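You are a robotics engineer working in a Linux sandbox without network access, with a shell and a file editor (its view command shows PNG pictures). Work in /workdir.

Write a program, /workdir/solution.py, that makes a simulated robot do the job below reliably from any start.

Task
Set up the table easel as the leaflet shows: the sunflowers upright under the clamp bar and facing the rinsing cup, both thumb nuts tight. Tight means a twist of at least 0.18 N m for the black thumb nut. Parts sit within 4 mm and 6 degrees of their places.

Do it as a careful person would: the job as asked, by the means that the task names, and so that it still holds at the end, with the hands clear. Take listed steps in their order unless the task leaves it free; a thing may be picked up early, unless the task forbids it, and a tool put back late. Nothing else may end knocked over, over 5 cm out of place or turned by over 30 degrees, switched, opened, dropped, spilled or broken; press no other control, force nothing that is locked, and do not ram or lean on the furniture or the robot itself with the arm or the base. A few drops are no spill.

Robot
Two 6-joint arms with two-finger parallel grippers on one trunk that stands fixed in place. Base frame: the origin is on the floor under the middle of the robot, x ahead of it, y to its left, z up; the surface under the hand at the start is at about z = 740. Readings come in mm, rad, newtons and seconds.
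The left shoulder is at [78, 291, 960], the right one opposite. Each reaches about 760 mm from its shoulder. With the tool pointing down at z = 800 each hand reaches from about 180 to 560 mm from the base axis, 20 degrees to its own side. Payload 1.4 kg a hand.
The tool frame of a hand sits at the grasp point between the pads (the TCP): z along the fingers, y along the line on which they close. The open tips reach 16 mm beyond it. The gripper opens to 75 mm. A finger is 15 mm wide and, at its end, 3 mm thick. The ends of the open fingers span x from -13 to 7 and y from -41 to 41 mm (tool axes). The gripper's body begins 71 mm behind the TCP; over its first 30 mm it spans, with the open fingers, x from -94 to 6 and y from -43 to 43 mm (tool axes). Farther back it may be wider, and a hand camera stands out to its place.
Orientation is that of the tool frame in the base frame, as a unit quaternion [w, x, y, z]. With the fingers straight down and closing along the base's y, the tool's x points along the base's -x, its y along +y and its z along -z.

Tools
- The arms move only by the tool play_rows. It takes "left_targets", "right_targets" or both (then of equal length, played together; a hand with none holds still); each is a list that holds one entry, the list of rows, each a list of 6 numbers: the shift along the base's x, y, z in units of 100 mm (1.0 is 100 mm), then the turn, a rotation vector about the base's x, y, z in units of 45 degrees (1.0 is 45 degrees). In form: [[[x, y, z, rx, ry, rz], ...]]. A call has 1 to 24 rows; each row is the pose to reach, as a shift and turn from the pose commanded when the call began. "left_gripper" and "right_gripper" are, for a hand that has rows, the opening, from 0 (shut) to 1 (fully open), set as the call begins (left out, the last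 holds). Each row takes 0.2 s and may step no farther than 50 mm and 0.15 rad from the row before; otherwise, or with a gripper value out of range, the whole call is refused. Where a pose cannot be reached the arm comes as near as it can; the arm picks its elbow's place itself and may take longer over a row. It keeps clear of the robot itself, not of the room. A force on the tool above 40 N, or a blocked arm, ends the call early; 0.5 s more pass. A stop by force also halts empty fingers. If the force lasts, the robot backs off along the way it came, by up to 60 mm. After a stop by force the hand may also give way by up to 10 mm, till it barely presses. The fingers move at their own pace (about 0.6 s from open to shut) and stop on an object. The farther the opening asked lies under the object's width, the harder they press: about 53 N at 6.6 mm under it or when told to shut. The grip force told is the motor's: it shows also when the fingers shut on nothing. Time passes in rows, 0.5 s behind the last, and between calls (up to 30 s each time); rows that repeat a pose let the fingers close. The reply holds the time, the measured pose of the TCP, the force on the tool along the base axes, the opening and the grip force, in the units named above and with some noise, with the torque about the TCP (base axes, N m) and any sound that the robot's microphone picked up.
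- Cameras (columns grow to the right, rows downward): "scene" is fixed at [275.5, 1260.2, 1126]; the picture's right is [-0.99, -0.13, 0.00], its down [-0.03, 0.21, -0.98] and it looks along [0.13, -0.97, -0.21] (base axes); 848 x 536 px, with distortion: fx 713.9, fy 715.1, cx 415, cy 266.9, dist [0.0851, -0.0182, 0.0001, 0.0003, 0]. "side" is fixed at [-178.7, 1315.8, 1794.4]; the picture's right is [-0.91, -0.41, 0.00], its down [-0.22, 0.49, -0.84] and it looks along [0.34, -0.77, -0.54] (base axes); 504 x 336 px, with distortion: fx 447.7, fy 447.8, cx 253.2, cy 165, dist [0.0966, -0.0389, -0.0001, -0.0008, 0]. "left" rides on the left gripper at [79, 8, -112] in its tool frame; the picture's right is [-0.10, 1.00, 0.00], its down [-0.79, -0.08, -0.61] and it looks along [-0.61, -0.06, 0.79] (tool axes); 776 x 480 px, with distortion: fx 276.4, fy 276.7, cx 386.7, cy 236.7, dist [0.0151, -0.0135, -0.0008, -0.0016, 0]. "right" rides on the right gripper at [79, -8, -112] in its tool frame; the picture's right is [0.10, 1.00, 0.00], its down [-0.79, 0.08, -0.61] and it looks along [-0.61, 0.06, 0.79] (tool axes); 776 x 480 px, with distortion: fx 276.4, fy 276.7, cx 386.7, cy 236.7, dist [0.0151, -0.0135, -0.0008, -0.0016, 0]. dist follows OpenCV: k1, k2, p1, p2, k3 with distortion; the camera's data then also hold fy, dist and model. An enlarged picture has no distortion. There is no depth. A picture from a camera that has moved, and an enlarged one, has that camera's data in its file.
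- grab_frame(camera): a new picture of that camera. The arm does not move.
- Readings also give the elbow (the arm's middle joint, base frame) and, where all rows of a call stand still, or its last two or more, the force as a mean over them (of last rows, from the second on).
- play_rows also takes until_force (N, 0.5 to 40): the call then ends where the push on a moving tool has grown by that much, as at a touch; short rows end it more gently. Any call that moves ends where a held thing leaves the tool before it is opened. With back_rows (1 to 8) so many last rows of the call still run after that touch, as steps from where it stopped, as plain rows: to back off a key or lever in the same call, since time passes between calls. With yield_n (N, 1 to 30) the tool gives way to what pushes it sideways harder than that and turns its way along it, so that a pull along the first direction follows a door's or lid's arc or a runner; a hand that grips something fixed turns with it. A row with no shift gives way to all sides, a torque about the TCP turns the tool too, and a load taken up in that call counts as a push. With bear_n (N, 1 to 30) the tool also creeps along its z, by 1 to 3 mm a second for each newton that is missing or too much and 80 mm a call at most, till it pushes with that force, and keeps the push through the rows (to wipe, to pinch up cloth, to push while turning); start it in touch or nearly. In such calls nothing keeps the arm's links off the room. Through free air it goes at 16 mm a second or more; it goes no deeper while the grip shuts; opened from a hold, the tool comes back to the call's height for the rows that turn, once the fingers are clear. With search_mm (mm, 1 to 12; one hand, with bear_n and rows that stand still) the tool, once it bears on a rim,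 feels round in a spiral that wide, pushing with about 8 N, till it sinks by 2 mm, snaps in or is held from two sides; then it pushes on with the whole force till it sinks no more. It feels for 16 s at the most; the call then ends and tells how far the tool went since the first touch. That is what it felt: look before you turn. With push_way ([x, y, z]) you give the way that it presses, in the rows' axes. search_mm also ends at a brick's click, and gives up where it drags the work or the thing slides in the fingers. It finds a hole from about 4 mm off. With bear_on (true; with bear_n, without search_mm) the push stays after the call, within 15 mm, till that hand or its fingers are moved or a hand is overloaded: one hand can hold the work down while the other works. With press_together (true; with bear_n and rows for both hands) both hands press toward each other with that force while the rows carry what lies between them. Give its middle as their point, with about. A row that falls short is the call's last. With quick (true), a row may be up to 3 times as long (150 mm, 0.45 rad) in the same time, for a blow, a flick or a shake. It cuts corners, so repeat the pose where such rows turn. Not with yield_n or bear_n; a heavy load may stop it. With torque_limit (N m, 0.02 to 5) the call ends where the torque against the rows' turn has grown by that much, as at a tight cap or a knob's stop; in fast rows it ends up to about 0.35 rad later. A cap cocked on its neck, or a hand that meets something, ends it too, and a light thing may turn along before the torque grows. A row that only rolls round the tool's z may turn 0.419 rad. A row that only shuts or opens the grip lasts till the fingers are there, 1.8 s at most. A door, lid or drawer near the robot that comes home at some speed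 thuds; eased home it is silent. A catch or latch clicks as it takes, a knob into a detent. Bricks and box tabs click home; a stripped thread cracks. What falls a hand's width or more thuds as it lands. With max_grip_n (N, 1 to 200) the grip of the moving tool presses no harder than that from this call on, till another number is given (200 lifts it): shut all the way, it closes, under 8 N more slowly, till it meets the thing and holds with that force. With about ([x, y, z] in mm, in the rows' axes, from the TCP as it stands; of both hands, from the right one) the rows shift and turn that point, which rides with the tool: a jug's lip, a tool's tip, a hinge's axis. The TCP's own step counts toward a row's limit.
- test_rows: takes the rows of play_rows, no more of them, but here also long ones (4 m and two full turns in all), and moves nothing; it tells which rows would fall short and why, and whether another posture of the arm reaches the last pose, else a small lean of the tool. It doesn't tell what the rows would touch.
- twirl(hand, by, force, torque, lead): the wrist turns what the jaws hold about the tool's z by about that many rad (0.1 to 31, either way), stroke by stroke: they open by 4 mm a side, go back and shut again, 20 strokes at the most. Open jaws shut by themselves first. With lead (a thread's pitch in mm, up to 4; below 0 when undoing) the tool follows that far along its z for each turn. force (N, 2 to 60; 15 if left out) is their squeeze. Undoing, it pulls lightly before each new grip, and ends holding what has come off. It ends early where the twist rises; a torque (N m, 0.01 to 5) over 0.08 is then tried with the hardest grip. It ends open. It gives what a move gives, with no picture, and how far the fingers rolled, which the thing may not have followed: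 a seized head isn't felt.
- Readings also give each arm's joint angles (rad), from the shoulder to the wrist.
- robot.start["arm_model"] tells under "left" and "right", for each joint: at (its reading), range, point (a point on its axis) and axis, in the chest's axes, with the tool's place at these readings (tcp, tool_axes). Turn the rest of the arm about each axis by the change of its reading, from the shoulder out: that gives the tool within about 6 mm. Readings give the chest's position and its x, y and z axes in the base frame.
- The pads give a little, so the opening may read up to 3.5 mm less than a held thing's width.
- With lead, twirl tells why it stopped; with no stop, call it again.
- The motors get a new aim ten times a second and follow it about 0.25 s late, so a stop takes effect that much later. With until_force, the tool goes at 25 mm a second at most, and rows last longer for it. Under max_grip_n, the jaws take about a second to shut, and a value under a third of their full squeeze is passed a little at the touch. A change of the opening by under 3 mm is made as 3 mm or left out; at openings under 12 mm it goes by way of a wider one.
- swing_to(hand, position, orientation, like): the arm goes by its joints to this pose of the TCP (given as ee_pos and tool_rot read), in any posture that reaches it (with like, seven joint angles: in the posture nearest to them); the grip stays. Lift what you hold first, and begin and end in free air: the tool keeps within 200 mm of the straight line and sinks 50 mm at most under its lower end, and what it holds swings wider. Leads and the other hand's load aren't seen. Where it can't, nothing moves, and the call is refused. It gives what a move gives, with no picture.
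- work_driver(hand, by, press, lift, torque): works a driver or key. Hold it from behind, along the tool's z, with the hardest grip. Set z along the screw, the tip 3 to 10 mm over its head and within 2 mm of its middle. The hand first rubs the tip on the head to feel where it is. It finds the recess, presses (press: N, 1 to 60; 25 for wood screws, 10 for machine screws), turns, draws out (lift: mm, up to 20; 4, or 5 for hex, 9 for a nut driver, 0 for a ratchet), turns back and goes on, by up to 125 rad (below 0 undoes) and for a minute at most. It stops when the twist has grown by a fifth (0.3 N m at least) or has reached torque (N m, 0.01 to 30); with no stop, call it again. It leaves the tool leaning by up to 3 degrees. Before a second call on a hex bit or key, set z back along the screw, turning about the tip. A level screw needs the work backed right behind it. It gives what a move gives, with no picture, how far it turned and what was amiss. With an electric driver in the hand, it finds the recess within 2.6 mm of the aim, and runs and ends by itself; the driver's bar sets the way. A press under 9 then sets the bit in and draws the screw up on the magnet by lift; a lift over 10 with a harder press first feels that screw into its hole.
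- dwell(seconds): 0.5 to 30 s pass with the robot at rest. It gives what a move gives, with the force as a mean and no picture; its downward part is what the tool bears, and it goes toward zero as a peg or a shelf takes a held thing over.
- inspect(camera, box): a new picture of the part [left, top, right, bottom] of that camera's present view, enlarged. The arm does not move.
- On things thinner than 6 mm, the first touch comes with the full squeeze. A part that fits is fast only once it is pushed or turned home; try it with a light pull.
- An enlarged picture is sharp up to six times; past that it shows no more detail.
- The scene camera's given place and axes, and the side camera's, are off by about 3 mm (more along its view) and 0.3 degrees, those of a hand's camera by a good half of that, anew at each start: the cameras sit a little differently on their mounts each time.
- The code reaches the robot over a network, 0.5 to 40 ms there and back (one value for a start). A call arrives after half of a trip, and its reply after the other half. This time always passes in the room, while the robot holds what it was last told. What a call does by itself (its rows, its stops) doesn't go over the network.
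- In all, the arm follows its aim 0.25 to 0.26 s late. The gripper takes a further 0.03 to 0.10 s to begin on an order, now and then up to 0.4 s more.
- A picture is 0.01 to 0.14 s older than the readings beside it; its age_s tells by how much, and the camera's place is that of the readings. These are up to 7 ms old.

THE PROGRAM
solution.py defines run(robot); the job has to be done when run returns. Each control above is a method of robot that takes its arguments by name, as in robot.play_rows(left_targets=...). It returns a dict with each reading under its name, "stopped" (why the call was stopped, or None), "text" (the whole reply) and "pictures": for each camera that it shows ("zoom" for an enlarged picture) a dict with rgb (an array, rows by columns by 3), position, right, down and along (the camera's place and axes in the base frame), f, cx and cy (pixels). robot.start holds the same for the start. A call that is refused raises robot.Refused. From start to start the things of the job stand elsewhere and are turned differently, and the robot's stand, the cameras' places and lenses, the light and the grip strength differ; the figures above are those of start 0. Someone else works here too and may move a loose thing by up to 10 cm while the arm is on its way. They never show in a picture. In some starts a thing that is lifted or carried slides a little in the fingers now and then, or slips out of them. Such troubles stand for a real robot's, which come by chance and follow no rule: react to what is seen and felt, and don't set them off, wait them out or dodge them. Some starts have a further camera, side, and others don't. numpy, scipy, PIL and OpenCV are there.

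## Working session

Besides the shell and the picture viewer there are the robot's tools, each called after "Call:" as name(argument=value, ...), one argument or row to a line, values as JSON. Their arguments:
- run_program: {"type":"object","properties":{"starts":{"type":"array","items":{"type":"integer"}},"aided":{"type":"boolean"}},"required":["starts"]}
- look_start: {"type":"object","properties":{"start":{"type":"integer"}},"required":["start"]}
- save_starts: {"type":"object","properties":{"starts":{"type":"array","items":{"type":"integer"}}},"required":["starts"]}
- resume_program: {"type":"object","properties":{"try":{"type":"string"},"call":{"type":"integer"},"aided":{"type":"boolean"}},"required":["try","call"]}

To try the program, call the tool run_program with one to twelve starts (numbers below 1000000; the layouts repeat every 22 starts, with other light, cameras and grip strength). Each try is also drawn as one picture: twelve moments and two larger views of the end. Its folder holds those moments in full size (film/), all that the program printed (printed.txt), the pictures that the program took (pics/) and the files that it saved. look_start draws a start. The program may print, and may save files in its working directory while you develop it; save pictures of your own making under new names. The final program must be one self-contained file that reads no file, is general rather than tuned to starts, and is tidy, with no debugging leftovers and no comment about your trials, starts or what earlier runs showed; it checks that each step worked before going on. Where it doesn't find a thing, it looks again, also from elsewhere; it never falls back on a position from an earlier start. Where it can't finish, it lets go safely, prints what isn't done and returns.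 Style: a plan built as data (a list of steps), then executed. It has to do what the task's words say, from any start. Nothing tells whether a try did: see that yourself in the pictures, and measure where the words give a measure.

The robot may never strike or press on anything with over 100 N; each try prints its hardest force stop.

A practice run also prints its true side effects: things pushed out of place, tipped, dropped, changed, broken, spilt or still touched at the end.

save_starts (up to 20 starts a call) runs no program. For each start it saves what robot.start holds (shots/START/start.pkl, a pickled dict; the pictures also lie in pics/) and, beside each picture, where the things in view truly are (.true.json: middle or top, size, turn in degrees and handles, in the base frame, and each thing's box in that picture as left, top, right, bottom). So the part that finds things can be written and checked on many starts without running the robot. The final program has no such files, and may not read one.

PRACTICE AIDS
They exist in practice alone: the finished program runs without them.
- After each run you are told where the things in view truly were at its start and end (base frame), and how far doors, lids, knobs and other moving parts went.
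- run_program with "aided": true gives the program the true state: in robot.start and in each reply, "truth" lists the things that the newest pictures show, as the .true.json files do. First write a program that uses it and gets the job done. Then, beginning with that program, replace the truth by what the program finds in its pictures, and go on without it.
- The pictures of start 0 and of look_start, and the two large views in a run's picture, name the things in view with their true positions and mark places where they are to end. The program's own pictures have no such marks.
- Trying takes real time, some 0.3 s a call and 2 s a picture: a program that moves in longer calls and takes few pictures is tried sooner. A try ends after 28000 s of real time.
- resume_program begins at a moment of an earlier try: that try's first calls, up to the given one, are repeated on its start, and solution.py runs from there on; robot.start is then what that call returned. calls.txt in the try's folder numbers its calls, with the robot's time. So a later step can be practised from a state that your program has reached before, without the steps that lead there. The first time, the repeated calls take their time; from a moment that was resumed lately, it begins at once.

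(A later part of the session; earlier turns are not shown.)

```bash
cd /workdir && cat src/d_world.py src/h_site.py
```

```text
# ---------------------------------------------------------------- what is known of the scene

SEEN = 0.62
PIVOT = np.array([400.0, 0.0, 850.0])
PLAY = np.array([0.12, 0.05, 0.02, 0.03, 0.10, 0.06]) * DEG
WOBBLE = np.array([0.07, 0.07, 0.07, 0.16, 0.13, 0.09]) * DEG
# An arm's errors: joint offsets, their slopes, passing errors, base shift and tilt, camera shift and tilt.
OFFSET, SLOPE, PASSING, BASE, MOUNT = (slice(6 * k, 6 * k + 6) for k in range(5))
ARM_DOUBT = np.r_[np.array([1.2, 0.8, 0.8, 2.0, 2.0, 2.0]) * DEG, np.array([0.2, 0.3, 0.2, 0.3, 0.45, 0.15]) * DEG, WOBBLE,
                  6.0, 6.0, 5.0, 0.4 * DEG, 0.7 * DEG, 1e-5, 1.5, 1.5, 2.2, np.full(3, 0.2 * DEG)]
CAMERA_DOUBT = np.r_[3.0, 3.0, 5.0, np.full(3, 0.3 * DEG)]
PARTS = dict(foot="foot", leaflet="leaflet", canvas="canvas", block="block", ledge="ledge", post1="post", post2="post",
             clamp="clamp", head="head", cup="cup", nut1="nut", nut2="nut")


def doubt(shift, turn):
    """Standard deviations of a pose: millimetres along and degrees about three axes."""
    return np.r_[np.ones(3) * shift, np.ones(3) * turn * DEG]


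def carry(T, point=(0, 0, 0)):
    """Maps a small shift and turn in a frame's own axes, about a point of it, to one about PIVOT in base axes."""
    R = T[:3, :3]
    return np.block([[R, skew(apply(T, point) - PIVOT) @ R], [np.zeros((3, 3)), R]])


def nudge(T, x, point=(0, 0, 0)):
    R, point = rot(x[3:]), np.asarray(point, float)
    return T @ pose(x[:3] + point - R @ point, R)


def besides(screens, part):
    return [body for owner, bodies in screens.items() if owner is not part for body in bodies]


class Part:
    def __init__(self, name, kind, first):
        self.name, self.kind, self.shape = name, kind, SHAPES[kind]
        self.at = slice(first, first + 6)
        self.parent = self.local = self.rest = self.last = None
        self.sure = self.fitted = False

    @property
    def known(self):
        return self.local is not None


class World:
    """A Kalman filter over the arms' errors, the cameras' errors and the poses of the parts."""

    def __init__(self, start):
        self.arm = {"left": 0, "right": 30}
        self.fixed = {"scene": slice(60, 66), "side": slice(66, 72)}
        self.parts = {name: Part(name, kind, 72 + 6 * k) for k, (name, kind) in enumerate(PARTS.items())}
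        self.x = np.zeros(72 + 6 * len(PARTS))
        self.P = np.diag(np.r_[ARM_DOUBT, ARM_DOUBT, CAMERA_DOUBT, CAMERA_DOUBT, np.ones(6 * len(PARTS))] ** 2)
        self.lens = {name: View(picture) for name, picture in start["pictures"].items()}
        self.q, self.play, self.mount, self.opening = {}, {}, {}, {}
        self.flex = {hand: np.zeros(6) for hand in SIDE}
        for hand in SIDE:
            self.errors(hand)[OFFSET][1], self.errors(hand)[BASE][4] = 0.6 * DEG, -0.8 * DEG
            self.q[hand], self.play[hand] = joints_of(hand, start["arm_model"][hand]["at"]), np.zeros(6)
            self.mount[hand] = inv(forward(hand, self.q[hand])) @ self.lens[hand].given
            self.opening[hand] = start[hand + "_width"]

    def errors(self, hand):
        return self.x[self.arm[hand]:self.arm[hand] + 30]

    def present(self):
        return [part for part in self.parts.values() if part.known]

    def held(self, hand):
        return next((part for part in self.parts.values() if part.parent == hand), None)

    def assembly(self, part):
        """A part and the rigid parts that are fitted to it."""
        return [part] + [p for p in self.present() if p.parent is part and p.fitted and p.kind != "canvas"]

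    def carrier(self, part):
        """The hand that carries a part, by itself or by what it sits on; None if it stands on the table."""
        return self.carrier(part.parent) if isinstance(part.parent, Part) else part.parent

    # The arms

    @staticmethod
    def bends(q):
        bend = q - (0.0, 0.4, 1.5, 1.0, 0.0, 0.0)
        bend[..., 3] = np.tanh(3 * (math.pi - q[..., 1:4].sum(-1)) - 1.0)
        return bend

    def twist(self, hand, q):
        e = self.errors(hand)
        return e[OFFSET] + e[SLOPE] * self.bends(q) + e[PASSING] + self.play[hand] + self.flex[hand]

    def base(self, hand):
        return nudge(np.eye(4), self.errors(hand)[BASE], arm_base(hand))

    def tool(self, hand, q=None):
        """The tool's true pose at these joint readings."""
        q = self.q[hand] if q is None else q
        return self.base(hand) @ forward(hand, q + self.twist(hand, q))

    def joints(self, hand, T):
        """The joint readings at which the tool truly has this pose."""
        q = inverse(hand, inv(self.base(hand)) @ T)
        return q - self.twist(hand, q - self.twist(hand, q))

    def balls(self, hand, q=None, palm=True):
        """Centres and radii of balls that cover an arm."""
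        q = self.q[hand] if q is None else q
        points, axes, T = chain(hand, q + self.twist(hand, q))
        centres, radii = arm_balls(points, axes)
        if palm:
            centres, radii = np.vstack([centres, apply(T, PALM_BALLS[:, :3])]), np.r_[radii, PALM_BALLS[:, 3]]
        return apply(self.base(hand), centres), radii

    def moved(self, hand, q):
        step = q - self.q[hand]
        self.q[hand] = q
        self.play[hand] = np.clip(self.play[hand] - step, -PLAY, PLAY)
        kept = np.exp(-np.maximum(np.abs(step) - 0.0012, 0) / 0.06 - max(np.linalg.norm(step) - 0.003, 0) / 0.3)
        i = np.arange(6) + self.arm[hand] + PASSING.start
        self.x[i] *= kept
        self.P[i] *= kept[:, None]
        self.P[:, i] *= kept
        self.P[i, i] += WOBBLE ** 2 * (1 - kept ** 2)

    def flexed(self, hand, flex):
        """The links bend under a push by this much more than the joints read."""
        self.mistrust(hand, np.minimum(0.4 * np.abs(flex - self.flex[hand]), WOBBLE))
        self.flex[hand] = flex

    def mistrust(self, hand, sigma):
        """An arm's joints may be off by this much more."""
        i = np.arange(6) + self.arm[hand] + PASSING.start
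        self.P[i, i] += np.square(sigma)

    # Frames: a hand's name, a part, or None for the room

    def place(self, frame):
        if frame is None:
            return np.eye(4)
        return self.tool(frame) if isinstance(frame, str) else self.place(frame.parent) @ frame.local

    def sensitivity(self, frame):
        if isinstance(frame, Part):
            J = self.sensitivity(frame.parent)
            J[:, frame.at] = carry(self.place(frame), frame.shape.middle)
            return J
        J = np.zeros((6, len(self.x)))
        if frame is not None:
            q, base = self.q[frame], self.base(frame)
            points, axes, _ = chain(frame, q + self.twist(frame, q))
            axes = axes @ base[:3, :3].T
            joints = np.vstack([np.cross(axes, PIVOT - apply(base, points)).T, axes.T])
            J[:, self.arm[frame]:self.arm[frame] + 24] = np.hstack(
                [joints, joints * self.bends(q), joints, carry(base, arm_base(frame))])
        return J

    def camera(self, name):
        if name in SIDE:
            return nudge(self.tool(name) @ self.mount[name], self.errors(name)[MOUNT])
        return nudge(self.lens[name].given, self.x[self.fixed[name]])

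    def camera_sensitivity(self, name):
        J = self.sensitivity(name if name in SIDE else None)
        at = slice(self.arm[name] + MOUNT.start, self.arm[name] + MOUNT.stop) if name in SIDE else self.fixed[name]
        J[:, at] = carry(self.camera(name))
        return J

    def spread(self, a, b, point):
        """The covariance of frame a's pose against frame b's, about a point, in base axes."""
        J = np.linalg.solve(carry(pose(point)), self.sensitivity(a) - self.sensitivity(b))
        return J @ self.P @ J.T

    # Changing what is known

    def remember(self):
        return self.x.copy(), self.P.copy(), [part.local for part in self.parts.values()]

    def recall(self, memory):
        self.x, self.P = memory[0].copy(), memory[1].copy()
        for part, local in zip(self.parts.values(), memory[2]):
            part.local = local

    def put(self, part, parent, local, sigma):
        part.parent, part.local, part.sure = parent, local, True
        self.P[part.at] = self.P[:, part.at] = 0.0
        self.loosen(part, sigma)

    def loosen(self, part, sigma, axes=None):
        """The part may have moved by sigma along and about the given axes (its own, if none are given)."""
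        A = np.eye(6) if axes is None else np.linalg.solve(carry(self.place(part), part.shape.middle), carry(axes))
        self.P[part.at, part.at] += A @ np.diag(np.square(sigma)) @ A.T

    def sway(self, degrees):
        """Each post may have leaned by so much in its mortise, taking along all that is on it."""
        A = np.zeros((len(self.x), 2, 2))
        for part in self.present():
            if part.parent is self.parts["foot"] and part.kind != "cup":
                x, _, z = apply(part.local, part.shape.middle) - (BEAM_TOP - MORTISE / 2) * EZ
                bar = part.kind not in ("post", "nut")
                for k, side in enumerate(np.array([-0.5, 0.5]) / POST_X):
                    share = 0.5 + side * x
                    moves = np.array([[-z * share * EY, share * EX - bar * side * z * EZ], [z * share * EX, (not bar) * share * EY]])
                    A[part.at, k] = (moves @ part.local[:3, :3]).reshape(2, 6).T
        A = A.reshape(-1, 4) * degrees * DEG
        self.P += A @ A.T

    def attach(self, part, parent):
        T = self.place(part)
        A = np.eye(len(self.x))
        A[part.at] += np.linalg.solve(carry(T, part.shape.middle), self.sensitivity(part.parent) - self.sensitivity(parent))
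        self.P = A @ self.P @ A.T
        part.parent, part.local = parent, inv(self.place(parent)) @ T

    def relabel(self, part, turn):
        """Give a symmetric part another of its equivalent frames."""
        A = np.kron(np.eye(2), turn[:3, :3].T)
        part.local = part.local @ turn
        self.P[part.at] = A @ self.P[part.at]
        self.P[:, part.at] = self.P[:, part.at] @ A.T

    def learn(self, J, information, pull):
        PJ = self.P @ J.T
        gain = PJ @ np.linalg.inv(np.eye(len(J)) + information @ J @ PJ)
        dx = gain @ pull
        self.P -= gain @ information @ PJ.T
        self.P = (self.P + self.P.T) / 2
        self.x[:72] += dx[:72]
        for part in self.present():
            part.local = nudge(part.local, dx[part.at], part.shape.middle)

    def assume(self, part, frame, local, axes, sigma):
        """Take in that a part has this pose in a frame, to within sigma along and about the given axes."""
        J = np.linalg.solve(carry(axes), self.sensitivity(part) - self.sensitivity(frame))
        D = inv(axes) @ self.place(frame) @ local @ inv(self.place(part)) @ axes
        self.learn(J, np.diag(sigma ** -2.0), np.r_[D[:3, 3], rotvec(D[:3, :3])] / sigma ** 2)

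    # Pictures

    def arm_bodies(self, hand, q=None, margin=6.0, opening=None):
        q = self.q[hand] if q is None else q
        T, half = self.tool(hand, q), (self.opening[hand] if opening is None else opening) / 2
        bodies = [(FINGERS[s], T @ pose((0, s * half, 0)), margin / 3) for s in (-1, 1)]
        bodies += [(solid, T, margin) for solid in PALM]
        return bodies + [(BALL, pose(c), r) for c, r in zip(*self.balls(hand, q, palm=False))]

    def screens(self, camera, q=None):
        """Everything that may stand in a camera's way, by owner; for a hand's camera, with that arm in posture q."""
        bodies = {part: [(solid, T, -0.6) for T in [self.place(part)] for solid in part.shape.solids]
                  for part in self.present() if part.sure}
        for hand in SIDE:
            arm = self.arm_bodies(hand, q if hand == camera else None)
            bodies[hand] = arm[:4] + arm[6:] if hand == camera else arm
        return {**bodies, None: [(CHEST, np.eye(4), 5.0)]}

    def fit(self, view, camera, part, screens=None, spread=None):
        T = self.place(part)
        J = np.linalg.solve(carry(pose(apply(T, part.shape.middle))),
                            self.sensitivity(part) - self.camera_sensitivity(camera))
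        spread = J @ self.P @ J.T if spread is None else spread
        return J, align(view, self.camera(camera), part.shape, T, spread, besides(screens or self.screens(camera), part))

    def take_in(self, part, J, fit):
        floor = np.diag((doubt(1.0, 0.3) if part.kind == "leaflet" else doubt(0.08, 0.04)) ** 2)
        soften = np.linalg.inv(np.eye(6) + fit.information @ floor) * (0.3 if part.kind in ("leaflet", "canvas") else 1.0)
        self.learn(J, soften @ fit.information, soften @ fit.pull)

    def see(self, view, camera, parts=None):
        """Refine the parts from a picture; returns the fit of each that should show in it."""
        result, screens = {}, self.screens(camera)
        for part in parts or sorted(self.present(), key=lambda p: (p.shape.wood_below < 0, -p.shape.radius)):
            J, fit = self.fit(view, camera, part, screens) if part.sure else (None, None)
            if fit is None:
                continue
            result[part.name] = fit
            if fit.found > SEEN:
                self.take_in(part, J, fit)
                if np.abs(fit.error[:3]).max() > 1.0:
                    screens = self.screens(camera)
        return result
# ---------------------------------------------------------------- where the foot should stand

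MOVE_COST, HOPELESS = 1.5, -40.0
SITES = np.array([flat_pose(x, y, a * DEG) for x in range(350, 600, 25) for y in range(-250, 251, 25) for a in range(0, 360, 15)])


class Siting:
    """Weighs, for the steps that are left, the places to which the foot could be moved."""

    def __init__(self, planner):
        self.planner, self.world, self.foot = planner, planner.world, planner.world.parts["foot"]
        self.ratings, self.rough = {}, {}
        posts = [self.world.parts[name] for name in ("post1", "post2")]
        self.sites = SITES[FloorPlan(planner.scene(self.foot, *posts), planner.rim).room(self.foot.shape, SITES, 25.0) > 14]

    def guess(self, name):
        """For each site: how well the arms reach a part's place there, going by their joints alone."""
        if name not in self.rough:
            planner, part, seat = self.planner, self.world.parts[name], SEATS[name]
            grasps, fits, T = GRASPS[part.kind], planner.fits[name], self.world.place(part)
            best, relayed = np.full(len(self.sites), HOPELESS), planner.lying(part, T) - relay_cost(part)
            for hand in SIDE:
                picks = np.maximum(planner.picks(hand, part, T, planner.scene(part, self.foot)), relayed) + grasps.worth
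                for g in np.flatnonzero(fits.any(1) & (picks > NONE)):
                    tools = self.sites[:, None] @ seat.pose @ grasps.poses[g, fits[g] | (part.kind == "nut")]
                    stages = np.array([tools, backoff(tools, 55.0), shifted(tools, (seat.mouths[0][0] + HOVER) * EZ)])
                    wrist = tools[..., :3, 3] - 200 * tools[..., :3, 2]
                    scores = np.where((wrist[..., 0] < 240) & (wrist[..., 2] < 930), NONE, ease(slack(inverse(hand, stages)).min(0) - 0.02))
                    best = np.maximum(best, (over_stroke(scores, GOOD_STROKE) if part.kind == "nut" else scores).max(1) + picks[g])
            self.rough[name] = best
        return self.rough[name]

    def rating(self, site, name):
        """The same for one site, with all that is in the way."""
        key = site.tobytes(), name
        if key not in self.ratings:
            part, easel = self.world.parts[name], self.planner.assembled(site, name)
            move = self.planner.transfer(part, site, {**self.planner.scene(part, *easel), **easel})
            self.ratings[key] = move.score if move else HOPELESS
        return self.ratings[key]

    @staticmethod
    def phases(names):
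        """The steps to be done at the next site, and those before which the foot can be moved once more."""
        posts = [name for name in names if PARTS[name] == "post"]
        return (posts, names[len(posts):]) if posts else (names, [])

    def prospect(self, site, names, enough=NONE):
        """The score of all the steps from a site on; it is not worked out further once it is below `enough`."""
        (now, later), score = self.phases(names), 0.0
        for name in now:
            score += self.rating(site, name) * (2.0 if name == names[0] and self.rating(site, name) == HOPELESS else 1.0)
            if score < enough:
                return score
        return score + (self.best(site, later, 3)[0] if later else 0.0)

    def best(self, here, names, patience=12):
        """The best score for the steps, and the move of the foot that it takes (None: it stays)."""
        easel = self.planner.assembled(here, names[0])
        scene, (now, later) = self.planner.scene(*easel), self.phases(names)
        room = FloorPlan(scene, self.planner.rim).room(self.foot.shape, self.sites, 25.0)
        guess = sum(map(self.guess, now)) + np.where(room > 14, 1.2 * np.log(np.clip(room / 70, 0.1, 1.0)), NONE) - MOVE_COST
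        if later:
            afterwards = sum(map(self.guess, later))
            guess += np.maximum(afterwards, 0.8 * afterwards.max(initial=NONE) + 0.2 * afterwards - MOVE_COST)
        score, move, tried = self.prospect(here, names), None, 0
        for site in varied(self.sites, guess, 10 * patience):
            if tried >= (3 if score > HOPELESS else patience) or guess[(self.sites == site).all((1, 2))] < score:
                break
            way = self.foot_move(here, site, scene, {part: inv(here) @ T for part, T in easel.items() if part is not self.foot})
            if way:
                tried, prospect = tried + 1, self.prospect(site, names, score + MOVE_COST) - MOVE_COST
                if prospect > score:
                    score, move = prospect, way
        return score, move

    def foot_move(self, here, site, scene, riders):
        """A hold and a way: the foot slides where that is free; while it is bare it may be lifted over what lies between."""
        world, foot, grasps = self.world, self.foot, GRASPS["foot"]
        shift, turn, best = site[:3, 3] - here[:3, 3], wrap(yaw_of(site) - yaw_of(here)), None
        for rise in (0.0,) if riders else (0.0, 42.0):
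            plan = FloorPlan({p: T for p, T in scene.items() if apply(T, p.shape.corners)[:, 2].max() > TABLE + rise - 14}, self.planner.rim)
            for angle in (turn, turn - math.copysign(2 * math.pi, turn)):
                way = np.array([shifted(turned(here, s * angle * EZ, here[:3, 3]), s * shift) for s in np.linspace(0, 1, 13)])
                if abs(angle) > 4.0 or plan.room(foot.shape, way[1:], overhang=45.0).min() < 8:
                    continue
                way = np.concatenate([[here], shifted(way, rise * EZ), [site]])
                for hand in SIDE:
                    q = world.joints(hand, way[:, None] @ grasps.poses[:, 0])
                    steady = (np.abs(np.diff(q[1:-1], axis=0)).max((0, 2)) < 0.7) & ((grasps.worth > -0.6) | (rise == 0))
                    scores = np.where(steady, ease(slack(q).min(0)) + grasps.worth, NONE) - rise / 60
                    for T in (here, site):
                        around = {**scene, **{part: T @ local for part, local in riders.items()}}
                        scores += self.planner.holds(hand, foot, T, around, 1.0, (scores > (best[0].score if best else NONE))[:, None])[:, 0]
                    space = Space(world, hand, grasps.widths[0], scene=scene, alone=True)
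                    for g in np.argsort(-scores)[:4]:
                        if scores[g] > (best[0].score if best else NONE) and space.clearance(q[:, g]).min() > 6:
                            best = Hold(hand, g, grasps.poses[g, 0], grasps.widths[g], 0.0, scores[g]), way
        return best
```

```bash
cd /workdir && cat src/i_sight.py src/i_tfind.py
```

```text
# ---------------------------------------------------------------- keeping an eye on the parts

Verdict = namedtuple("Verdict", "best found clear")


def tally(fits):
    """The numbers of edges that were found and that were expected."""
    return sum(fit.found * fit.expected for fit in fits), sum(fit.expected for fit in fits)


def verdict(parts, results):
    """How well pictures back some parts: the best share of their edges, their number, and whether they fix them every way."""
    pictures = [[result[part.name] for part in parts if part.name in result] for result in results]
    fits = [fit for some in pictures for fit in some]
    if not fits:
        return Verdict(1.0, 0.0, True)
    found, expected = tally(fits)
    hit, whole = sum(fit.support for fit in fits) + np.diag(doubt(1.0, 1.0) ** -2)
    weakest = np.linalg.eigvals(np.linalg.solve(whole, hit)).real.min()
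    return Verdict(max(np.divide(*tally(some)) for some in pictures if some), found, found > 0.78 * expected and weakest > 0.3)


def around(point, radius):
    return np.asarray(point) + radius * np.vstack([np.eye(3), -np.eye(3)])


def aimed(eyes, target):
    """Camera poses [eye, roll] that show the target above the fingers."""
    along = unit(target - eyes)
    right = unit(np.cross(along, EZ) + 1e-6)
    C = np.tile(np.eye(4), (len(eyes), 1, 1))
    C[:, :3] = np.stack([right, np.cross(along, right), along, eyes], -1)
    rolls = [pose(R=rot(EZ * roll) @ rot(EY * pan) @ rot(-EX * dip))
             for roll in np.arange(12) * math.pi / 6 for pan, dip in ((0, 0.25), (0, 0.5), (0.5, 0.25), (-0.5, 0.25))]
    return C[:, None] @ np.array(rolls)


class Eyes:
    def __init__(self, rig):
        self.rig, self.world = rig, rig.world
        self.fixed = [camera for camera in ("scene", "side") if camera in self.world.lens]
        self.views = []

    def preview(self, camera, points, parts, q=None):
        """The box to enlarge around the points, and the edges of the parts that it should show."""
        world, lens = self.world, self.world.lens[camera]
        C = world.camera(camera) if q is None else world.tool(camera, q) @ world.mount[camera]
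        box = lens.box(apply(inv(C), points))
        if box is None:
            return None, []
        view, screens = lens.enlarged(box), world.screens(camera, q)
        return box, [Edges(view, C, part.shape, world.place(part), besides(screens, part)) for part in parts]

    def watch(self, parts, cameras, points=None):
        """Look at the parts and refine their poses; returns those that should have shown and did not."""
        world, before, fits = self.world, self.world.remember(), []
        self.views = []
        if points is None:
            points = np.vstack([around(apply(world.place(p), p.shape.middle), p.shape.radius + 25) for p in parts])
        for camera in cameras:
            box, edges = self.preview(camera, points, [p for part in parts for p in world.assembly(part)])
            if any(len(e) >= 14 for e in edges):
                self.views.append((self.rig.picture(camera, box), camera))
                fits.append(world.see(*self.views[-1]))
        verdicts = self.reconsider(parts, [verdict(world.assembly(part), fits) for part in parts], before)
        return [part for part, v in zip(parts, verdicts) if v.best < SEEN]

    def reconsider(self, parts, verdicts, before):
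        """Go through the last pictures again, both ways, with more leeway for the parts that they do not clearly back."""
        world = self.world
        for size, way in ((4.0, 1), (4.0, -1), (10.0, 1), (10.0, -1)):
            doubtful = [(part, v) for part, v in zip(parts, verdicts) if not v.clear]
            if not doubtful:
                break
            kept = world.remember()
            world.recall(before)
            for part, _ in doubtful:
                self.widen(part, size)
            order = np.argsort(-sum(np.array(self.backing(part)) for part, _ in doubtful))
            fits = [world.see(*self.views[k]) for k in order[::way]]
            second = [verdict(world.assembly(part), fits) for part in parts]
            if sum(v.found for v in second) > sum(v.found for v in verdicts) + sum(2.0 + 0.05 * v.found for _, v in doubtful):
                verdicts = second
            else:
                world.recall(kept)
        return verdicts

    def widen(self, part, size):
        """Allow that a part has moved by about `size` in the ways that are open to it."""
        world = self.world
        if isinstance(part.parent, str):
            world.loosen(part, doubt((size, 0.3, size), (0.5, 1.5 * size, 0.5)), world.tool(part.parent) @ pose(PAD))
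            world.mistrust(part.parent, 4.0 * WOBBLE)
        elif part.parent:
            world.loosen(part, doubt((size if part.kind == "canvas" else 0.3, 0.3, size), (1.0, 1.0, 0.3)))
            self.widen(part.parent, size / 2)
        else:
            world.sway(size / 8 * (part.kind == "foot"))
            world.loosen(part, doubt((size, size, 0), (0, 0, size / 2)), pose(apply(world.place(part), part.shape.middle)))

    def backing(self, part):
        """For each of the last pictures: how many of the part's edges it shows, if it shows most of them."""
        pictures = [[self.world.fit(view, camera, p)[1] for p in self.world.assembly(part)] for view, camera in self.views]
        return [tally([fit for fit in fits if fit and fit.found > 0.7])[0] for fits in pictures]

    def accept(self, part):
        """Refine a part from the last pictures, the clearest first, if they back its pose."""
        backing = self.backing(part)
        if max(backing, default=0.0) < 5:
            return False
        for k in np.argsort(backing)[::-1]:
            self.world.see(*self.views[k], [part])
        return True

    def information(self, camera, points, held, bases, q=None):
        """What a picture would tell of the held part's pose against the bases', about the middle of the points."""
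        doubts, edges = [], self.preview(camera, points, [held] + bases, q)[1]
        for group in (slice(0, 1), slice(1, None)):
            H = np.diag(doubt(10.0, 10.0) ** -2)
            for part, e in list(zip([held] + bases, edges))[group]:
                lever = apply(self.world.place(part), part.shape.middle) - points.mean(0)
                G = np.hstack([e.gradient[:, :3], e.gradient[:, 3:] + np.cross(lever, e.gradient[:, :3])])
                H = H + G.T @ (G * (e.share / e.noise ** 2)[:, None])
            doubts.append(np.linalg.inv(H))
        return np.linalg.inv(sum(doubts) + np.diag(doubt(0.1, 0.05) ** 2))

    def viewpoints(self, hand, target, distances, heights, keep_clear=()):
        """Postures, the easiest for each place, in which a hand's camera faces a target."""
        world = self.world
        eyes = np.array([target + d * np.array([math.cos(a) * math.cos(e), math.sin(a) * math.cos(e), math.sin(e)])
                         for d in distances for e in np.array(heights) * DEG for a in np.arange(18) * math.pi / 9])
        q = world.joints(hand, aimed(eyes, target) @ inv(world.mount[hand]))
        scores = np.minimum(slack(q), 0.25) - 0.02 * np.linalg.norm((q - world.q[hand]) * JOINT_COST, axis=-1)
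        q = q[np.arange(len(q))[:, None], np.argsort(-scores, axis=1)[:, :3]].reshape(-1, 6)
        space = Space(world, hand, world.opening[hand])
        covers = [space.other] + [world.balls(OTHER[hand], posture) for posture in keep_clear]
        space.other = tuple(np.concatenate(column) for column in zip(*covers))
        good = slack(q) > 0.08
        if good.any():
            good[good] = space.clearance(q[good]) > 28
        good = good.reshape(-1, 3)
        return q.reshape(-1, 3, 6)[good.any(1), good.argmax(1)[good.any(1)]]

    def best_viewpoints(self, hand, points, held, bases, keep_clear):
        """Postures for the free hand from which it sees best how the held part stands to the bases."""
        q = self.viewpoints(hand, points.mean(0), (230, 330), (0, 20, 45), keep_clear)
        known = sum(self.information(camera, points, held, bases) for camera in self.fixed + [OTHER[hand]]) / 2
        weights = np.array([1.0, 1.0, 0.3, 600.0, 600.0, 0.0 if held.kind in ("nut", "cup") else 3000.0])
        q = q[::1 + len(q) // 40]
        errors = [np.diag(np.linalg.inv(known + self.information(hand, points, held, bases, posture))) @ weights for posture in q]
        return q[np.argsort(errors)[:3]]
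# ---------------------------------------------------------------- finding the parts

MAP_CELL, MAP_CORNER, MAP_SIZE = 3.0, np.array([150.0, -690.0]), (460, 290)
ROUGH = np.diag(doubt((6.0, 6.0, 5.0), (2.5, 2.5, 3.0)) ** 2)
CANVAS_RISE = 6.0
Guess = namedtuple("Guess", "score backing pose outline picture")


def map_points(level):
    y, x = np.indices(MAP_SIZE) * MAP_CELL
    return np.dstack([x + MAP_CORNER[0], y + MAP_CORNER[1], np.full(MAP_SIZE, TABLE + level)])


class Outline:
    """The footprint of a part that rests on the table in one way."""

    def __init__(self, kind, turn):
        shape, rest = SHAPES[kind], pose(R=rot(turn))
        bodies = [apply(rest, solid.corners) for solid in shape.solids[:2 if kind == "post" else None]]
        lo, hi = np.vstack(bodies).min(0), np.vstack(bodies).max(0)
        shift, top = -np.r_[(lo + hi)[:2] / 2, lo[2]], hi[2] - lo[2]
        self.rest, self.bodies = shifted(rest, shift), [corners + shift for corners in bodies]
        self.paint = dict(nut="black", cup="grey").get(kind, "wood")
        self.levels = (1, PLATE_TOP) if kind == "foot" else (0.3 * top, top - 1)
        upright = kind in ("nut", "cup") and abs(rest[2, 2]) > 0.9
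        self.headings = np.arange(0, 1 if upright else 360 if kind == "foot" else 180, 5) * DEG
        self.flips = (0.0,) if upright or kind in ("foot", "head", "block") else (0.0, math.pi)
        self.half = int(np.linalg.norm(np.vstack(self.bodies)[:, :2], axis=1).max() / MAP_CELL) + 6

    def template(self, heading):
        inside = np.zeros((2 * self.half + 1,) * 2, np.uint8)
        for corners in self.bodies:
            cells = (corners @ rot(EZ * heading).T)[:, :2] / MAP_CELL + self.half
            cv2.fillConvexPoly(inside, cv2.convexHull(np.rint(cells * 16).astype(np.int32)), 1, shift=4)
        ring = (cv2.distanceTransform(1 - inside, cv2.DIST_L2, 3) < 4.2) & (inside == 0)
        return (inside / inside.sum() - ring / ring.sum()).astype(np.float32)

    def scores(self, picture, mask):
        """A map for each heading: up to 1 for the paint within the outline, and 1 for its lack around it."""
        column = np.min([picture.mapped(mask, level) for level in self.levels], axis=0)
        for heading in self.headings:
            yield cv2.filter2D(column, -1, self.template(heading), borderType=cv2.BORDER_CONSTANT)


class Face:
    """The same for a standing part that is known by one flat face, given by its lower and upper middles."""

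    headings, flips = np.arange(0, 360, 5) * DEG, (0.0,)

    def __init__(self, paint, half, low, high, front=-1, rise=0.0):
        self.paint, self.front, self.rest = paint, front, pose(rise * EZ)
        low, high = np.array(low) + rise * EZ, np.array(high) + rise * EZ
        step, across = 9.0 * unit(high - low), np.linspace(9.0 - half, half - 9.0, 5)
        inside, outside = [(x, 1 / 15) for x in across], [(x, -1 / 16) for x in across]
        sides = [(x, -1 / 16) for x in (-half - 9.0, half + 9.0)]
        self.rows = [(low - step, outside), (high + step, outside)]
        self.rows += [(middle, inside + sides) for middle in (low + step, (low + high) / 2, high - step)]

    def scores(self, picture, mask):
        rim, sight = 100, picture.world.camera(picture.camera)[:3, 3] - map_points(0.0)
        levels = [np.pad(picture.mapped(mask, middle[2]), rim) for middle, _ in self.rows]
        for heading in self.headings:
            total, R = np.zeros(MAP_SIZE, np.float32), rot(EZ * heading)
            for level, (middle, points) in zip(levels, self.rows):
                for x, weight in points:
                    i, j = np.rint((R @ (middle + x * EX))[:2] / MAP_CELL).astype(int) + rim
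                    total += weight * level[j:j + MAP_SIZE[0], i:i + MAP_SIZE[1]]
            yield total * (sight @ R[:, 1] * self.front > -60.0)


def build_outlines():
    """For each kind: how it is laid out, and then how else it may look or lie after a fall."""
    up, over, left, right = 0 * EX, math.pi * EX, -math.pi / 2 * EX, math.pi / 2 * EX
    turns = dict(foot=[up], post=[left, math.pi / 2 * EY], ledge=[up, over, left, right], clamp=[up, over, left, right],
                 head=[up, over, left], nut=[up, over], cup=[up, over, left], block=[up])
    return dict({kind: [Outline(kind, turn) for turn in some] for kind, some in turns.items()},
                leaflet=[Face("paper", 210.0, (0, 0, 2.0), (0, 152, 264.0))],
                canvas=[Face("sky", 90.0, (0, -7.5, 22), (0, -7.5, 130), -1, CANVAS_RISE),
                        Face("paper", 90.0, (0, 7.5, 12), (0, 7.5, 130), 1, CANVAS_RISE)])


OUTLINES = build_outlines()


def blobs(mask, least, convex=True):
    """The outlines of a mask's patches of at least so many pixels, the largest first."""
    contours = cv2.findContours(mask.astype(np.uint8), cv2.RETR_EXTERNAL, cv2.CHAIN_APPROX_SIMPLE)[0]
    contours = [c for c in sorted(contours, key=cv2.contourArea, reverse=True) if cv2.contourArea(c) >= least]
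    return [cv2.convexHull(c) for c in contours] if convex else contours


def filled(outlines, size):
    mask = np.zeros(size, np.uint8)
    for outline in outlines:
        cv2.fillPoly(mask, [outline], 1)
    return mask


class Picture:
    """A view's colours, sorted into kinds of paint and laid out as maps of the table."""

    def __init__(self, world, view, camera):
        self.world, self.view, self.camera = world, view, camera
        rgb = view.smooth + 6.0
        tones = np.dstack([np.log(rgb[..., 0] / rgb[..., 1]), np.log(rgb[..., 2] / rgb[..., 1]), np.log(rgb.mean(-1))])
        samples = self.mapped(tones, 0.0)[60:-60, 50:150].reshape(-1, 3)
        samples = samples[samples[:, 0] < -0.1]
        table = np.median(samples, axis=0) if len(samples) > 200 else np.array([-0.23, -0.13, 4.7])
        red, blue, light = np.moveaxis(tones - table, -1, 0)
        coloured, wood = (np.hypot(red, blue) - 0.1) / 0.05, (red - blue - 0.4) / 0.12
        grey, sky = np.minimum(coloured, -wood), (blue - red > 0.06) & (light > -0.3)
        paper, sky = (cv2.morphologyEx(mask.astype(np.uint8), cv2.MORPH_CLOSE, np.ones((5, 5), np.uint8))
                      for mask in ((grey > 0) & (light > -0.15) & ~sky, sky))
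        paints = dict(wood=wood, grey=grey, black=np.minimum(-wood, (-0.42 - light) / 0.12),
                      table=np.minimum(-coloured, (light + 0.35) / 0.1), sky=2.0 * filled(blobs(sky, 60), red.shape) - 1,
                      paper=2.0 * filled(blobs(paper, 400, convex=False), red.shape) - 1)
        self.paints = {name: np.clip(mask, -1, 1).astype(np.float32) for name, mask in paints.items()}

    def mapped(self, image, level):
        """An image as it falls on the level plane at this height over the table; 0 where it shows nothing."""
        P = apply(inv(self.world.camera(self.camera)), map_points(level).reshape(-1, 3))
        uv = np.where(self.view.shows(P)[:, None], self.view.project(P), -9.0).astype(np.float32).reshape(MAP_SIZE + (2,))
        return cv2.remap(image, uv[..., 0], uv[..., 1], cv2.INTER_LINEAR)

    def table(self):
        """Map cells at the rim of the largest patch of bare table."""
        bare = cv2.erode((self.mapped(self.paints["table"], 0.0) > 0).astype(np.uint8), np.ones((5, 5), np.uint8))
        return blobs(bare, 1500)[:1]

    def uncovered(self):
        """Where the picture shows neither the robot nor a part that is known already."""
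        free, back = np.ones(self.view.rgb.shape[:2], np.uint8), inv(self.world.camera(self.camera))
        for owner, bodies in self.world.screens(self.camera).items():
            for solid, T, grow in bodies if getattr(owner, "kind", None) != "block" else ():
                P = apply(back @ T, solid.corners * (grow if solid is BALL else 1.0))
                if (P[:, 2] > 5).sum() > 2:
                    cv2.fillConvexPoly(free, cv2.convexHull(self.view.project(P[P[:, 2] > 5]).astype(np.int32)), 0)
        return cv2.erode(free, np.ones((3, 3), np.uint8))

    def ratings(self, outline):
        """For each map cell: the outline's best score there, and at which heading."""
        best, headings = np.zeros(MAP_SIZE, np.float32), np.zeros(MAP_SIZE)
        for heading, scores in zip(outline.headings, outline.scores(self, self.paints[outline.paint] * self.uncovered())):
            headings[scores > best] = heading
            np.maximum(best, scores, out=best)
        return best, headings


def guesses(outline, pictures, table):
    """The best spots for an outline in each picture, with the backing that the other pictures give them."""
    ratings, found = [picture.ratings(outline) for picture in pictures], []
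    for picture, (scores, headings) in zip(pictures, ratings):
        left = scores * table
        for _ in range(3):
            j, i = np.unravel_index(left.argmax(), MAP_SIZE)
            near = [other[max(j - 5, 0):j + 6, max(i - 5, 0):i + 6].max() for other, _ in ratings if other is not scores]
            if left[j, i] > 0.6:
                T = flat_pose(*(MAP_CORNER + MAP_CELL * np.array([i, j])), headings[j, i])
                found.append(Guess(float(left[j, i]), sum(max(score - 0.8, 0.0) for score in near), T, outline, picture))
            left[max(j - 10, 0):j + 11, max(i - 10, 0):i + 11] = 0.0
    return found


class Finder:
    def __init__(self, rig):
        self.rig, self.world, self.patches = rig, rig.world, []

    def scan(self, cameras, fallen=False):
        """Take pictures and look in them for every part whose place is not known."""
        world, views = self.world, [(self.rig.picture(camera), camera) for camera in cameras]
        fits = [world.see(view, camera) for view, camera in views]
        for part in world.present():
            some = [fit[part.name] for fit in fits if part.name in fit]
            if part.parent is None and some and max(fit.found for fit in some) < 0.4 and max(fit.expected for fit in some) > 12:
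                part.sure = False
        pictures = [Picture(world, view, camera) for view, camera in views]
        self.patches += [patch for picture in pictures for patch in picture.table()]
        table = filled([cv2.convexHull(np.vstack(self.patches))] if self.patches else [], MAP_SIZE)
        for part in world.parts.values():
            hidden_block = part.kind == "block" and not world.parts["canvas"].sure
            if not (part.sure or world.carrier(part) or hidden_block) and self.find(part, pictures, OUTLINES[part.kind][:None if fallen else 1], table):
                found = [part] + self.under(part)
                for view, camera in views:
                    world.see(view, camera, found)

    def under(self, part):
        """The canvas stands on its block."""
        block = self.world.parts["block"]
        if part.kind != "canvas":
            return []
        self.world.put(block, None, flat_pose(*part.local[:2, 3], yaw_of(part.local)), doubt((8, 4, 0.05), (0.02, 0.02, 2)))
        return [block]

    def trials(self, part, guess, view):
        """Fits of a guess's possible poses to a view, the best first, each as (share found, pose)."""
        world, camera = self.world, guess.picture.camera
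        bodies, results = besides(world.screens(camera), part), []
        for flip in guess.outline.flips:
            T = guess.pose @ flat_pose(0, 0, flip, 0) @ guess.outline.rest
            fit = align(view, world.camera(camera), part.shape, T, self.leeway(part), bodies + self.stand(part, T))
            results.append((fit.found * fit.expected / (fit.expected + 1.0) if fit else 0.0, T))
        return sorted(results, key=lambda result: -result[0])

    @staticmethod
    def leeway(part):
        return ROUGH * dict(leaflet=6, canvas=2).get(part.kind, 1)

    @staticmethod
    def stand(part, T):
        return [(SHAPES["block"].solids[0], shifted(T, -CANVAS_RISE * EZ), 0.0)] if part.kind == "canvas" else []

    def find(self, part, pictures, outlines, table):
        """Try the likeliest spots for a part, each in an enlarged picture."""
        world, spots = self.world, [guess for outline in outlines for guess in guesses(outline, pictures, table)]
        spots = sorted(spots, key=lambda guess: -guess.score - 0.5 * guess.backing)[:3 + 2 * len(outlines)]
        ranks = [self.trials(part, guess, guess.picture.view)[0][0] + 0.4 * guess.score + 0.1 * guess.backing for guess in spots]
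        for k in np.argsort(ranks)[::-1][:3]:
            guess, camera = spots[k], spots[k].picture.camera
            corners = apply(inv(world.camera(camera)) @ guess.pose @ guess.outline.rest,
                            part.shape.middle + (part.shape.corners - part.shape.middle) * (1 + 25 / part.shape.radius))
            box = world.lens[camera].box(corners)
            if ranks[k] < 0.9 or box is None:
                continue
            view = self.rig.picture(camera, box)
            alike = [g for g in spots if g.picture is guess.picture and np.linalg.norm((g.pose - guess.pose)[:3, 3]) < 20]
            found, T = max((trial for g in alike for trial in self.trials(part, g, view)), key=lambda trial: trial[0])
            if found > (0.5 if part.kind == "leaflet" else 0.64) and found + 0.4 * guess.score + 0.1 * guess.backing > 1.2:
                self.adopt(part, T, view, camera)
                return True
        return False

    def adopt(self, part, T, view, camera):
        world = self.world
        world.put(part, None, T, doubt((0.02, 0.02, 0.3), (2.0, 0.1, 0.02)) if part.kind == "canvas" else doubt(0.05, 0.02))
        world.loosen(part, doubt((25, 25, 0), (0, 0, 6)), pose(apply(T, part.shape.middle)))
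        J, fit = world.fit(view, camera, part, {**world.screens(camera), "stand": self.stand(part, T)}, self.leeway(part))
        if fit:
            world.take_in(part, J, fit)
```

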